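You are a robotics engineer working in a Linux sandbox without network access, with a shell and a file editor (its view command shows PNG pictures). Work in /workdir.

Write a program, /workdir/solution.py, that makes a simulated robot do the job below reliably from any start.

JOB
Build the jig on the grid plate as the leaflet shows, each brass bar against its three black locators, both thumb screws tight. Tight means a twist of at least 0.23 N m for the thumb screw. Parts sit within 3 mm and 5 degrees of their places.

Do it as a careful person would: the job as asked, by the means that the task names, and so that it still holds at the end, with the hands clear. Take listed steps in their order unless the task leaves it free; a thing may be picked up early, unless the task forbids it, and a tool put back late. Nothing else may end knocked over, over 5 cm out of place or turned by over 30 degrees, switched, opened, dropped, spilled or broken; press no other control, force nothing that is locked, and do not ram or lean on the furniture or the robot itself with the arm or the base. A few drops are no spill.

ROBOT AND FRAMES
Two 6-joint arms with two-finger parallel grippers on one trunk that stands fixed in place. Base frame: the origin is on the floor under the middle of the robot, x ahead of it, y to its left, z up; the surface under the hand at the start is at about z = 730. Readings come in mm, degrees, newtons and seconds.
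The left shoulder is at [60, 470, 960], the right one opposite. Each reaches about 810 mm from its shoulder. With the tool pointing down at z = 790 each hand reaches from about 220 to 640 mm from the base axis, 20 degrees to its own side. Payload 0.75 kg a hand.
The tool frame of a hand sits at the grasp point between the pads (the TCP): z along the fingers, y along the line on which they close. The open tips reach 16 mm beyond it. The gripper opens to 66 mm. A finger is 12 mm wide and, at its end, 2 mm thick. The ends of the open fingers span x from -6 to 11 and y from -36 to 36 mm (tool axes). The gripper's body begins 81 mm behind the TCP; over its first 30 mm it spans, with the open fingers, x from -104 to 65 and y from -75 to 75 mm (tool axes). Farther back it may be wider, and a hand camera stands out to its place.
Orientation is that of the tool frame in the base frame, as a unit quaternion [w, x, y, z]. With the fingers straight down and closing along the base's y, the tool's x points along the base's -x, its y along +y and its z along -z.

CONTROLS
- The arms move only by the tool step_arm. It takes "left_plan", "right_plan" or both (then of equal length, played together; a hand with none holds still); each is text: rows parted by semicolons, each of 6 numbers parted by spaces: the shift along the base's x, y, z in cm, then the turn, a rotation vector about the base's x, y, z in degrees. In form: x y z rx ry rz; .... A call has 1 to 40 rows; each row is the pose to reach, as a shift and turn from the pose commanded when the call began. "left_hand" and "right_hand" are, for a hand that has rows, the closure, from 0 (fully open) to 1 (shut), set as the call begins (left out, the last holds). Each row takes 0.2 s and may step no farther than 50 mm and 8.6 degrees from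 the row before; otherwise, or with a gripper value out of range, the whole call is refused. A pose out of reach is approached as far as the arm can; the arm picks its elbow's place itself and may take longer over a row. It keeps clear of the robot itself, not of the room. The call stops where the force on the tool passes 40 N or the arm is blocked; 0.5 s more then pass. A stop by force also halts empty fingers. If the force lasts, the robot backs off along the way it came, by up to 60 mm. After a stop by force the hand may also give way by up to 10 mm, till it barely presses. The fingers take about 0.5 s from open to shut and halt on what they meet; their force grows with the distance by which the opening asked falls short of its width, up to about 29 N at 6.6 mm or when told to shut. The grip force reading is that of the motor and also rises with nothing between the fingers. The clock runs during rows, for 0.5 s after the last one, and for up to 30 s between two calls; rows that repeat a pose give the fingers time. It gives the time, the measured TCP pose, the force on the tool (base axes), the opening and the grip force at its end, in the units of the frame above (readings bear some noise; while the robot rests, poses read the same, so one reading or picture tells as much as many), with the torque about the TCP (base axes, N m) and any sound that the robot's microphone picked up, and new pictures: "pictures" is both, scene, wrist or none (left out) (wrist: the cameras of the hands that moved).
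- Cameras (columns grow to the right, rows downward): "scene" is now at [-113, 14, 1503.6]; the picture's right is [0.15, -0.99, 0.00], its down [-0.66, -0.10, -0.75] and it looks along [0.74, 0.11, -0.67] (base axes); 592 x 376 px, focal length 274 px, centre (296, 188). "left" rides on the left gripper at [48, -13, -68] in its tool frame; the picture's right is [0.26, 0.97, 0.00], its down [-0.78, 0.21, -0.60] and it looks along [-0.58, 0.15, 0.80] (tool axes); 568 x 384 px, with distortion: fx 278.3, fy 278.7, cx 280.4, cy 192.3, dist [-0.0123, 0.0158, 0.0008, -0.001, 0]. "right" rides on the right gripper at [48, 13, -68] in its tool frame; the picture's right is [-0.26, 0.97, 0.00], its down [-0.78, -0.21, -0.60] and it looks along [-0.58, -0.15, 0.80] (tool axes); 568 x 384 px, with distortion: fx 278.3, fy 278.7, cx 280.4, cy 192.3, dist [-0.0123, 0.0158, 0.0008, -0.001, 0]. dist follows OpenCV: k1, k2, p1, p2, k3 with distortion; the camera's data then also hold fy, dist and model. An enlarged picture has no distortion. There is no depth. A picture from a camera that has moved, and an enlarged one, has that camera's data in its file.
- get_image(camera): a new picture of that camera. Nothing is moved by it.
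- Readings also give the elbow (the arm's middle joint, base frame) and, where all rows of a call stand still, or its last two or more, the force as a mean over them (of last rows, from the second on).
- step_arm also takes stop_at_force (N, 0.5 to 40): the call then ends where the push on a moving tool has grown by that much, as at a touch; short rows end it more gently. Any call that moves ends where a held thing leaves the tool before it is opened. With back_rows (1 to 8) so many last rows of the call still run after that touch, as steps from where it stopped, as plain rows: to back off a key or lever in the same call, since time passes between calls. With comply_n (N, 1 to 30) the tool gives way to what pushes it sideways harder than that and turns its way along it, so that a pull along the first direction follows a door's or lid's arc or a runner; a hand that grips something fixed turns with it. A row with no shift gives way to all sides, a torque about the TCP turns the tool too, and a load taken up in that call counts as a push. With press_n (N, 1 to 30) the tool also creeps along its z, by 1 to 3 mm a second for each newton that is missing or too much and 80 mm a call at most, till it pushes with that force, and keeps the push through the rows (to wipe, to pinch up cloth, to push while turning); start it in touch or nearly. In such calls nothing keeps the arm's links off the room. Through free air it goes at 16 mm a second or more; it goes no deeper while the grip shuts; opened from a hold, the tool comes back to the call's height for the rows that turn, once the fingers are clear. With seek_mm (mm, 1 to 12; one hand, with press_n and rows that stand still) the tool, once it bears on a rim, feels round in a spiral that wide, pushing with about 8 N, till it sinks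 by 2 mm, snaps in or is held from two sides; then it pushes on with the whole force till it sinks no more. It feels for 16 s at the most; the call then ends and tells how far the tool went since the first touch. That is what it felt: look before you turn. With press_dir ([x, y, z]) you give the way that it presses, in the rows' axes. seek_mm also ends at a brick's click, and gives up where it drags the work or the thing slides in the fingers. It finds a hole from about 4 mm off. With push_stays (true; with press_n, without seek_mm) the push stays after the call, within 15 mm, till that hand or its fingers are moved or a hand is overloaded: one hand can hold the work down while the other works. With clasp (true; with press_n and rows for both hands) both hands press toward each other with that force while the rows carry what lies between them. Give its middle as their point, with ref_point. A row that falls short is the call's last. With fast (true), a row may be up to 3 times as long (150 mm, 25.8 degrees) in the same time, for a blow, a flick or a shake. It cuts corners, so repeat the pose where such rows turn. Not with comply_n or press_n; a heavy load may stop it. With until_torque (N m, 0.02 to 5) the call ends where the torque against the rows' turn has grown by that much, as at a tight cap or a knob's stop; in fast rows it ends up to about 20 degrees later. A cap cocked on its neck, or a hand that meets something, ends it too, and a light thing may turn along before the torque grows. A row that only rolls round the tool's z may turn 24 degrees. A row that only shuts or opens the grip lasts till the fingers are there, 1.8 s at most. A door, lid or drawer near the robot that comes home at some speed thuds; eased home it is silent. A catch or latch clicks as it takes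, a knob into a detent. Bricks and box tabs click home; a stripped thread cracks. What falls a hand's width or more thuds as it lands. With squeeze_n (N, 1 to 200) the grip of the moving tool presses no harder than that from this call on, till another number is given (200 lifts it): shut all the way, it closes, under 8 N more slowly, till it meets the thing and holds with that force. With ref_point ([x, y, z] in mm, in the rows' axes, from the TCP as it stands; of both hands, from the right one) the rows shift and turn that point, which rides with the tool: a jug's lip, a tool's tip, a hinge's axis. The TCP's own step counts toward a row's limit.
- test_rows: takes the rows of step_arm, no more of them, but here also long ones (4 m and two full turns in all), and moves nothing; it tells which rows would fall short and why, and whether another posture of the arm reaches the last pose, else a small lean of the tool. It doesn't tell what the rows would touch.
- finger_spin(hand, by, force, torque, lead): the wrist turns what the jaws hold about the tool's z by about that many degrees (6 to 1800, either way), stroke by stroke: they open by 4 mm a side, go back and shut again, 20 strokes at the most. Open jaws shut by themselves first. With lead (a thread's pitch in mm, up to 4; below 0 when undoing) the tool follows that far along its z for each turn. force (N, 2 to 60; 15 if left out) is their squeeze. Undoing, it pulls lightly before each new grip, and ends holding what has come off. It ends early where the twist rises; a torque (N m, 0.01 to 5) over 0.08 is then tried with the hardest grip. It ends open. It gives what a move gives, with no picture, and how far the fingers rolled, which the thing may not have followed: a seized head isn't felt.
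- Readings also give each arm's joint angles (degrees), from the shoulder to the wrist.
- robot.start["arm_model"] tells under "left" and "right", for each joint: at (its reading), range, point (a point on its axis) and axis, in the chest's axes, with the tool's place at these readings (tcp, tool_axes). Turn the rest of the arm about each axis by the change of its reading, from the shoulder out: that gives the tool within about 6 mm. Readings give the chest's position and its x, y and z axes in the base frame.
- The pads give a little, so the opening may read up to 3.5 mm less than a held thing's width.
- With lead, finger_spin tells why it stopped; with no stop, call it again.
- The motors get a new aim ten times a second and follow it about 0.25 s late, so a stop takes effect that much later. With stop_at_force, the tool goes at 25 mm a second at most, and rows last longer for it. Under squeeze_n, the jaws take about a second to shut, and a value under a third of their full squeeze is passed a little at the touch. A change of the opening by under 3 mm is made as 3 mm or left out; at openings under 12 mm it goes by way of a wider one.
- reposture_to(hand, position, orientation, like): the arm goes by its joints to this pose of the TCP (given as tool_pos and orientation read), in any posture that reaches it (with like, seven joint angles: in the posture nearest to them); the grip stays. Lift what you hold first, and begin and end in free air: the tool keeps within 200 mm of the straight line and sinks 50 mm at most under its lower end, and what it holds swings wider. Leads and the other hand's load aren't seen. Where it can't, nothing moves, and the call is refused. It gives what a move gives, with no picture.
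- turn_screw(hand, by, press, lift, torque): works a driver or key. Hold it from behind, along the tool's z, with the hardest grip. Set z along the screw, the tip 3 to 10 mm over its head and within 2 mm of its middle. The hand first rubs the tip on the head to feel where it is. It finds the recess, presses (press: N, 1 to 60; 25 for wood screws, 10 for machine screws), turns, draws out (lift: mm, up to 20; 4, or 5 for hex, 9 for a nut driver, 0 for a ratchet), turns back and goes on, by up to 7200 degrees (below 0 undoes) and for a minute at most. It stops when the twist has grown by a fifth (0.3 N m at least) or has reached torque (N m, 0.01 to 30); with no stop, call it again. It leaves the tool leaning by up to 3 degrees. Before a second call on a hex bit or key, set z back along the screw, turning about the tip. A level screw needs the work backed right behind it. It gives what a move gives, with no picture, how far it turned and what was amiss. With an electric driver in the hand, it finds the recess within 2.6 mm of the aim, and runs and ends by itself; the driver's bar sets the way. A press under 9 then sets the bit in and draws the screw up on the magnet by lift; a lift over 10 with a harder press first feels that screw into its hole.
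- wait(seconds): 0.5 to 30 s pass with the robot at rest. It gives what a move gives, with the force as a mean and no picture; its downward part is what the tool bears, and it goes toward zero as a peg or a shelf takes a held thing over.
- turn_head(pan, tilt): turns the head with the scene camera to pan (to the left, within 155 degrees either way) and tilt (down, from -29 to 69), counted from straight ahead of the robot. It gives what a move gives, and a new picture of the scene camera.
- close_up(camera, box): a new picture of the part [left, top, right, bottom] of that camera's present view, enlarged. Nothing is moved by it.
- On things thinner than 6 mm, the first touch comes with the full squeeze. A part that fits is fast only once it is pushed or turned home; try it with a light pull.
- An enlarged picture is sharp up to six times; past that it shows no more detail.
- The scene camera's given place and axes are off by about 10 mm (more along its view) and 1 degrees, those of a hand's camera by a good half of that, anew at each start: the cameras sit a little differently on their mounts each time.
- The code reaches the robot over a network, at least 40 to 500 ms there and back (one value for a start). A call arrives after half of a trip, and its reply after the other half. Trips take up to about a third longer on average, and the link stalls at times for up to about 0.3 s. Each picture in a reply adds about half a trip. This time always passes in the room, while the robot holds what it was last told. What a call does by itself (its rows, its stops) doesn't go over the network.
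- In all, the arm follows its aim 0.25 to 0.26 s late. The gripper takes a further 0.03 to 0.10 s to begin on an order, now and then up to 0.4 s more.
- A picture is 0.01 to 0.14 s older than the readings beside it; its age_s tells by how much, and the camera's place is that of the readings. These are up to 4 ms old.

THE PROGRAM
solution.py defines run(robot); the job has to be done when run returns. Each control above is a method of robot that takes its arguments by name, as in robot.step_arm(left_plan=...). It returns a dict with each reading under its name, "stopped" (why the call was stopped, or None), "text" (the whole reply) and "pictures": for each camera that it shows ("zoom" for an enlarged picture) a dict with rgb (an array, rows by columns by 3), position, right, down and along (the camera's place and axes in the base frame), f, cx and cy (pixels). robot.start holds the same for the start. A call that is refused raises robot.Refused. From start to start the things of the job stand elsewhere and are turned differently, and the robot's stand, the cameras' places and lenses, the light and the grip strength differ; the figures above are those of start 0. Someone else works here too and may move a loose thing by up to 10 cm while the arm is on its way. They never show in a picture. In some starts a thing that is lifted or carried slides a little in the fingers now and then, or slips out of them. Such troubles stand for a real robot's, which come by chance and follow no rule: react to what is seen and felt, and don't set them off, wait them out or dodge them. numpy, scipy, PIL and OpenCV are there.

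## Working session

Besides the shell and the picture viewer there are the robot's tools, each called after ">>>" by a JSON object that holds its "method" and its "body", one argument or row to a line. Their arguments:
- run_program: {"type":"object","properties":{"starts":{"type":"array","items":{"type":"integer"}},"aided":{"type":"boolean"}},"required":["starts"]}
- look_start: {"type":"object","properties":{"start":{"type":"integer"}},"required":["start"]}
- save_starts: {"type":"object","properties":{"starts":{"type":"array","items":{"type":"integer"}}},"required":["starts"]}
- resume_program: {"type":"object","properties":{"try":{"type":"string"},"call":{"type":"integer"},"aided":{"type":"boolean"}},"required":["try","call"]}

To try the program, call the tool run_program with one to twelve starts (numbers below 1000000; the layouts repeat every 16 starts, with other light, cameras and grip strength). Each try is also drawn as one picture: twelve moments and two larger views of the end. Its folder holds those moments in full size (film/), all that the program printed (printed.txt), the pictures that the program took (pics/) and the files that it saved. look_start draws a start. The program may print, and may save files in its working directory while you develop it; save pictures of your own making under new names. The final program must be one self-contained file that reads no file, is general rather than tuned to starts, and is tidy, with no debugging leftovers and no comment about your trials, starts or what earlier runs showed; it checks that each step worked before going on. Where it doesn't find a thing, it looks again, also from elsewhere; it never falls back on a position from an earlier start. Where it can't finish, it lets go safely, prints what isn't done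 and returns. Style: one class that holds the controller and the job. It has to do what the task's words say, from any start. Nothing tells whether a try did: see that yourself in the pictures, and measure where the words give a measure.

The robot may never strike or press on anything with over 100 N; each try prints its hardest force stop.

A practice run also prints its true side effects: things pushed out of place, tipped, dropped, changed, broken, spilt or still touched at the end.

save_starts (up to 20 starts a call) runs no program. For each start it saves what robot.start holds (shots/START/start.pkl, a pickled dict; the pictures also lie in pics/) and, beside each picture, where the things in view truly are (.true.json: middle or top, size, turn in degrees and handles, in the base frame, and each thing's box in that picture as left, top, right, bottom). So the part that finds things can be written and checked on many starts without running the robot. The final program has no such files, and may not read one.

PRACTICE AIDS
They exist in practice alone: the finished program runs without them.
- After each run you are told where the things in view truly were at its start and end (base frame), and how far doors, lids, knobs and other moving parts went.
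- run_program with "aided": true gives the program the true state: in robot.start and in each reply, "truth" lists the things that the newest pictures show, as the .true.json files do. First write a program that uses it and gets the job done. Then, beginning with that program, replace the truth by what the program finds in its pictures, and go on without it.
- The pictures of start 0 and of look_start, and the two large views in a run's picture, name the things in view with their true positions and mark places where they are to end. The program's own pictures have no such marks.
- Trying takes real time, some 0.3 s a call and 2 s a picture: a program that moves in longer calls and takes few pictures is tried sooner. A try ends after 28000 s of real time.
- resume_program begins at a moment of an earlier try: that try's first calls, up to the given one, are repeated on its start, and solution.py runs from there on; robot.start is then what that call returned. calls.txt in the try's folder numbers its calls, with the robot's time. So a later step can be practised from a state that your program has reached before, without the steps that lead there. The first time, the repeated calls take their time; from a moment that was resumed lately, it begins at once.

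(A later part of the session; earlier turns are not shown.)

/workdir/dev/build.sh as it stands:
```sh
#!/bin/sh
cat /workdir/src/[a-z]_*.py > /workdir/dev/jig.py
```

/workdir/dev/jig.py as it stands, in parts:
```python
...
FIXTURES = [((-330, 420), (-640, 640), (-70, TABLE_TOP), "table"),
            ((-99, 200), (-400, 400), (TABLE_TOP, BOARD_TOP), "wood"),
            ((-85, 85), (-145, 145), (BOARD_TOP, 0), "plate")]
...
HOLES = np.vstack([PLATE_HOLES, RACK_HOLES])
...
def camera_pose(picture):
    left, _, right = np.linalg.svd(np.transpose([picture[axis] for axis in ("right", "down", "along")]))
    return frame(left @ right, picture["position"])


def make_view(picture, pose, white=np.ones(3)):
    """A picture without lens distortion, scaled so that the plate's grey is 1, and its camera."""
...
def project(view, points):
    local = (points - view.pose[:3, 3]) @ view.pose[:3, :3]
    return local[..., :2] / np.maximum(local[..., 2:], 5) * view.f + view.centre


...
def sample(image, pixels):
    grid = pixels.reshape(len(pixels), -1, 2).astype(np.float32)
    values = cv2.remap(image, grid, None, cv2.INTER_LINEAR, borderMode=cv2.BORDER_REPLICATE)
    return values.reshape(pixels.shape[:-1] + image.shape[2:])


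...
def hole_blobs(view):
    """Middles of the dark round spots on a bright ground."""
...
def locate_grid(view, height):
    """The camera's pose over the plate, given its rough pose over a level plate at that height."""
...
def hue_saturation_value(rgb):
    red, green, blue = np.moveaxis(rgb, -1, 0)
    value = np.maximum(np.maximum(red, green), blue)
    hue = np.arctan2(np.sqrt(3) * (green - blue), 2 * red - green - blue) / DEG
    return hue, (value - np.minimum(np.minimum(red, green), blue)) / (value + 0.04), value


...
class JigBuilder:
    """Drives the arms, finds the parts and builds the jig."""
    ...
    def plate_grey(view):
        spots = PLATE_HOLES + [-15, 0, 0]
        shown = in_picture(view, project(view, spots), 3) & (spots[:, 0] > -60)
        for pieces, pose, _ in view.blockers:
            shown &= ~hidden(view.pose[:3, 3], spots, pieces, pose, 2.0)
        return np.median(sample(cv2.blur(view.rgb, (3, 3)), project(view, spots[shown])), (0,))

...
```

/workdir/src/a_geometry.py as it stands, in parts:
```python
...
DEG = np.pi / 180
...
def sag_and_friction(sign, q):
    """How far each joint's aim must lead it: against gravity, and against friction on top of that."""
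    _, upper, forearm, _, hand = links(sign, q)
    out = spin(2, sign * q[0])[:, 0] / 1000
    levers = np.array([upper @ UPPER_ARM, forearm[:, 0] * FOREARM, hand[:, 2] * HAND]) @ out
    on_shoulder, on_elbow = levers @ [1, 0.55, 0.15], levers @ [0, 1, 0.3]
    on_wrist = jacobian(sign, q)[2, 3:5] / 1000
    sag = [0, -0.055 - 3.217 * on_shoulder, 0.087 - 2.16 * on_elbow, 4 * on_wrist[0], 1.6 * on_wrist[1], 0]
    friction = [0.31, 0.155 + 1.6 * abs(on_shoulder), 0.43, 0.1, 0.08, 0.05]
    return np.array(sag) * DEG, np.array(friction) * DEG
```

View /workdir/pics/a.png

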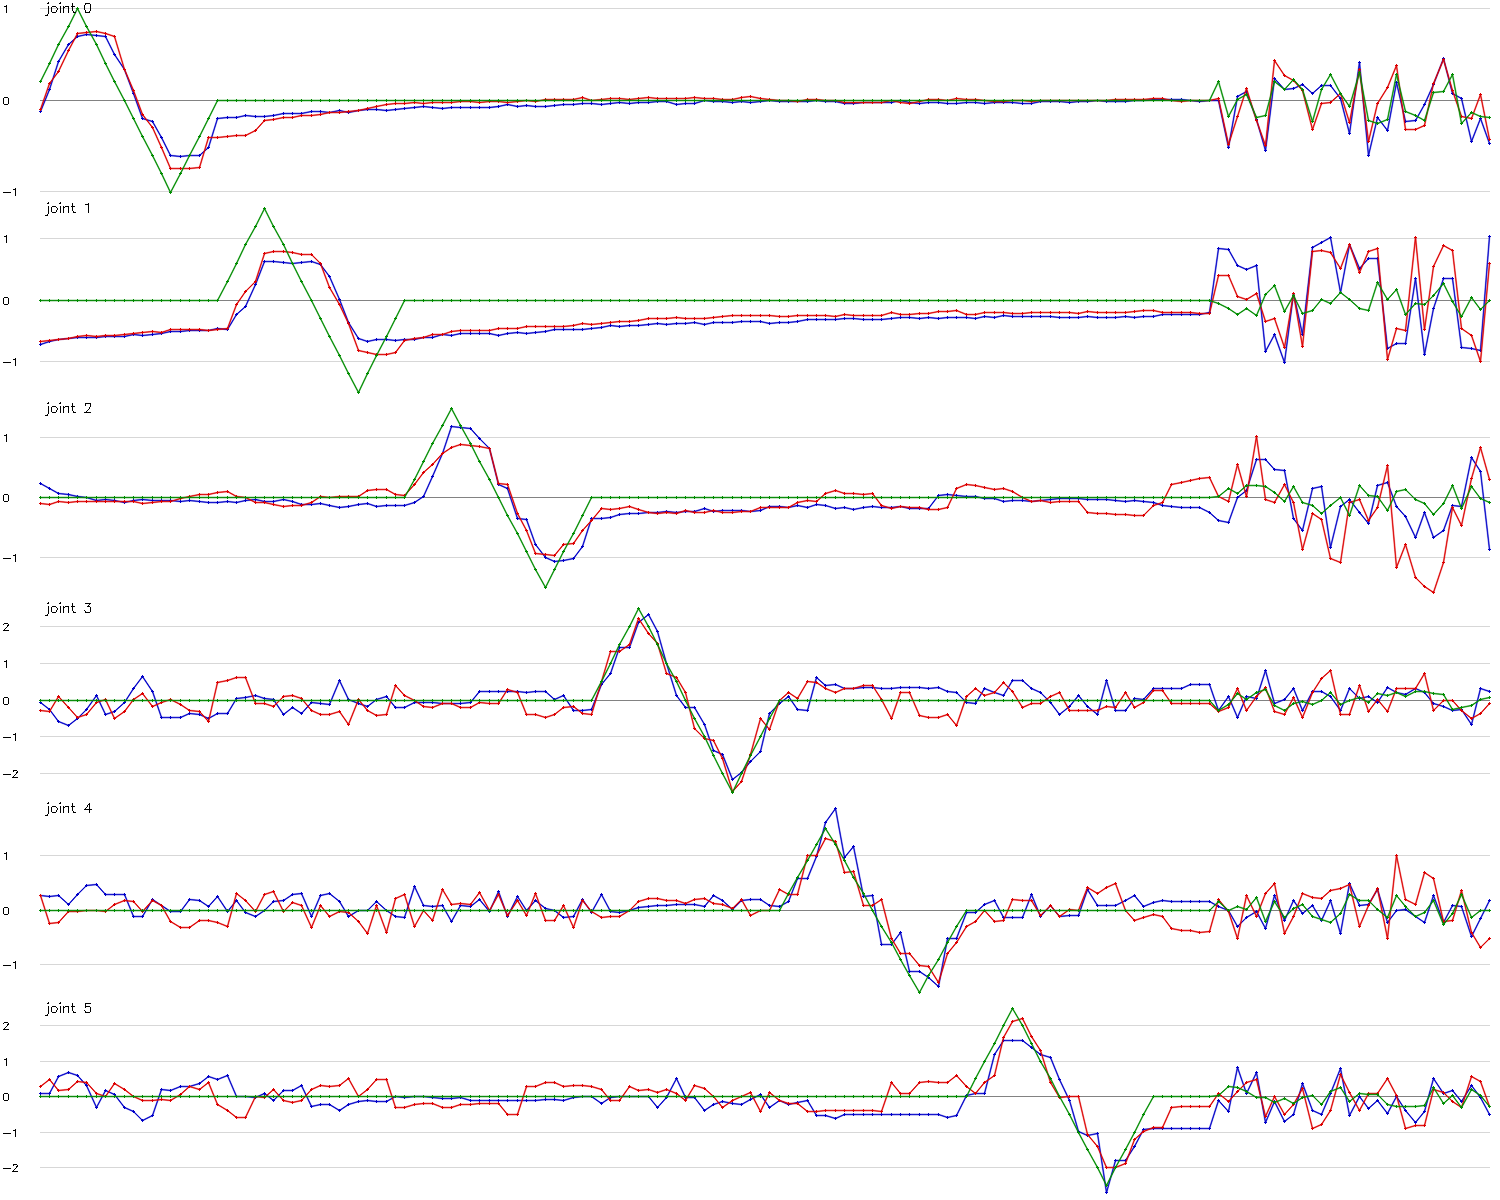

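```bash
cd /workdir/dev
sed -i 's/0.43, 0.1, 0.08, 0.05\]/0.43, 0.22, 0.08, 0.4]/' ../src/a_geometry.py; ./build.sh
cat > scenes.py <<'E'
from jig import *
import pickle
PC={s:(520,-20) for s in range(16)}; PC.update({0:(570,-20),7:(570,30),13:(570,30),15:(570,30),10:(570,-70)})
NAME={'rest pad':'pad','locator':'locator','heel post':'post','brass bar':'bar','strap clamp':'strap'}
def load(s):
    L=pickle.load(open(f'/workdir/runs/00{7 if s<8 else 8}_start{s}/out.pkl','rb'))
    ps=[list(x['pictures'].values())[0] for x in L]; a,b=[make_view(p,camera_pose(p),200.) for p in ps[-2:]]
    w=int(a.centre[0]-b.centre[0]+b.rgb.shape[1]); v=Record(f=a.f,centre=a.centre,pose=a.pose,rgb=np.zeros((a.rgb.shape[0],w,3),np.float32),blockers=[])
    for p in (a,b): cv2.warpAffine(p.rgb,np.c_[np.eye(2),v.centre-p.centre],v.rgb.shape[1::-1],v.rgb,cv2.INTER_LINEAR,cv2.BORDER_TRANSPARENT)
    v.pose=locate_grid(v,762); v.rgb/=JigBuilder.plate_grey(v)
    T={}
    for x in L:
        for t in x['truth']: T[(t['name'],tuple(t['centre']))]=Record(kind=NAME.get(t['name'],t['name']),c=np.array(t['centre'])-[*PC[s],762],yaw=t['yaw'],tilt=t['tilt'])
    return v,list(T.values())
if __name__=='__main__':
    np.set_printoptions(precision=2,suppress=True,linewidth=200)
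    S=[load(s) for s in range(16)]; pickle.dump(S,open('scenes.pkl','wb'))
    for s,(v,T) in enumerate(S):
        B=hole_blobs(v); d=cKDTree(B).query(project(v,HOLES))[0]; txt='%2d n%d %.2f'%(s,(d<1.5).sum(),d[d<1.5].mean())
        def col(P): 
            c=np.median(sample(v.rgb,project(v,np.array(P,float).reshape(-1,3))),0); return ' %4d/%.2f/%.2f'%hue_saturation_value(c)
        for k,up in (('pad',12),('post',20),('locator',19),('bar',8),('strap',6)):
            P=[t.c+[0,0,up]+([18*np.cos(t.yaw*DEG),18*np.sin(t.yaw*DEG),0] if k=='strap' else 0) for t in T if t.kind==k and t.tilt==0]; txt+=' '+k[:3]+col(P)
        print(txt,'tab',col([[-140,y,-32] for y in range(-400,400,50)]),'wood',col([[150,y,-20] for y in range(-300,300,50)]),'wh',col([[-61,y,-6] for y in (220,280,-220,-280)]),'red',col([[-78,0,0]]))
    out=[]
    for s in (3,8):
        v=S[s][0]; im=cv2.resize(np.clip(v.rgb*170,0,255).astype(np.uint8),None,fx=1.6,fy=1.6)
        for (x,y,z,c) in FIXTURES: cv2.polylines(im,[((project(v,np.array([[x[0],y[0],z[1]],[x[1],y[0],z[1]],[x[1],y[1],z[1]],[x[0],y[1],z[1]]]))+.5)*1.6-.5).round().astype(np.int32)],True,(255,0,255))
        out.append(im[:560,:1750])
    cv2.imwrite('../pics/a.png',np.vstack(out)[...,::-1])
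E
python3 scenes.py
```

```text
 0 n53 0.26 pad -137/0.70/1.07 pos  131/0.63/0.74 loc -143/0.03/0.32 bar   41/0.70/0.97 str   23/0.81/1.33 tab  -148/0.34/0.73 wood    40/0.36/1.13 wh    46/0.06/1.35 red     2/0.71/1.21
 1 n55 0.26 pad -137/0.69/1.06 pos  133/0.61/0.81 loc -110/0.05/0.34 bar   42/0.68/0.97 str   23/0.80/1.30 tab  -144/0.34/0.76 wood    39/0.34/1.12 wh    44/0.06/1.32 red     1/0.68/1.21
 2 n55 0.27 pad -137/0.69/1.04 pos  131/0.59/0.87 loc -102/0.04/0.34 bar   41/0.68/0.98 str   23/0.80/1.32 tab  -146/0.35/0.72 wood    39/0.35/1.12 wh    38/0.06/1.32 red     2/0.69/1.21
 3 n56 0.32 pad -137/0.67/1.05 pos  131/0.59/0.83 loc -105/0.01/0.34 bar   42/0.67/0.98 str   23/0.79/1.31 tab  -148/0.33/0.75 wood    40/0.33/1.12 wh    43/0.06/1.32 red     2/0.68/1.19
 4 n56 0.26 pad -137/0.68/1.00 pos  130/0.58/0.83 loc  -59/0.02/0.35 bar   42/0.68/0.98 str   25/0.81/1.30 tab  -145/0.33/0.74 wood    39/0.35/1.12 wh    48/0.05/1.29 red     2/0.68/1.19
 5 n53 0.22 pad -137/0.69/1.01 pos  130/0.59/0.82 loc  -48/0.02/0.35 bar   42/0.68/0.99 str   24/0.81/1.32 tab  -148/0.33/0.71 wood    41/0.35/1.12 wh    48/0.06/1.32 red     2/0.69/1.18
 6 n53 0.21 pad -137/0.67/1.08 pos  130/0.60/0.83 loc  -74/0.03/0.33 bar   42/0.68/0.99 str   24/0.80/1.30 tab  -147/0.33/0.76 wood    40/0.34/1.12 wh    47/0.05/1.30 red     2/0.69/1.18
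 7 n55 0.23 pad -137/0.69/1.00 pos  131/0.59/0.88 loc  -41/0.02/0.33 bar   41/0.69/1.00 str   24/0.80/1.33 tab  -145/0.35/0.79 wood    41/0.35/1.13 wh    47/0.06/1.37 red     1/0.69/1.19
 8 n54 0.26 pad -137/0.67/1.07 pos  131/0.60/0.80 loc  -94/0.04/0.34 bar   43/0.67/0.98 str   25/0.80/1.25 tab  -147/0.33/0.76 wood    38/0.34/1.11 wh    43/0.05/1.28 red     2/0.67/1.19
 9 n53 0.23 pad -136/0.68/1.03 pos  130/0.60/0.74 loc  -27/0.03/0.33 bar   42/0.69/0.96 str   24/0.80/1.24 tab  -149/0.32/0.73 wood    41/0.36/1.09 wh    48/0.06/1.29 red     2/0.67/1.15
10 n53 0.23 pad -138/0.69/1.00 pos  132/0.60/0.82 loc -114/0.04/0.34 bar   43/0.67/0.98 str   24/0.79/1.29 tab  -147/0.33/0.78 wood    40/0.33/1.13 wh    46/0.05/1.32 red     3/0.68/1.19
11 n54 0.23 pad -137/0.69/1.09 pos  131/0.59/0.76 loc -108/0.04/0.35 bar   42/0.68/1.00 str   24/0.79/1.33 tab  -144/0.35/0.75 wood    40/0.34/1.13 wh    49/0.05/1.34 red     2/0.68/1.18
12 n53 0.21 pad -137/0.69/1.08 pos  132/0.60/0.82 loc -101/0.05/0.33 bar   40/0.68/0.99 str   23/0.81/1.34 tab  -147/0.34/0.72 wood    39/0.35/1.13 wh    42/0.06/1.32 red     1/0.67/1.17
13 n55 0.23 pad -138/0.69/1.07 pos  130/0.60/0.85 loc  -65/0.03/0.33 bar   43/0.69/0.99 str   24/0.80/1.31 tab  -147/0.34/0.76 wood    39/0.34/1.14 wh    48/0.05/1.33 red     2/0.70/1.19
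14 n53 0.21 pad -138/0.69/1.08 pos  132/0.60/0.88 loc -125/0.05/0.35 bar   42/0.68/0.99 str   24/0.79/1.32 tab  -147/0.35/0.75 wood    42/0.34/1.11 wh    46/0.06/1.32 red     1/0.68/1.20
15 n55 0.25 pad -138/0.68/1.00 pos  130/0.58/0.89 loc -122/0.04/0.34 bar   42/0.67/0.98 str   24/0.79/1.28 tab  -147/0.34/0.77 wood    39/0.33/1.12 wh    48/0.05/1.32 red     1/0.67/1.20
```

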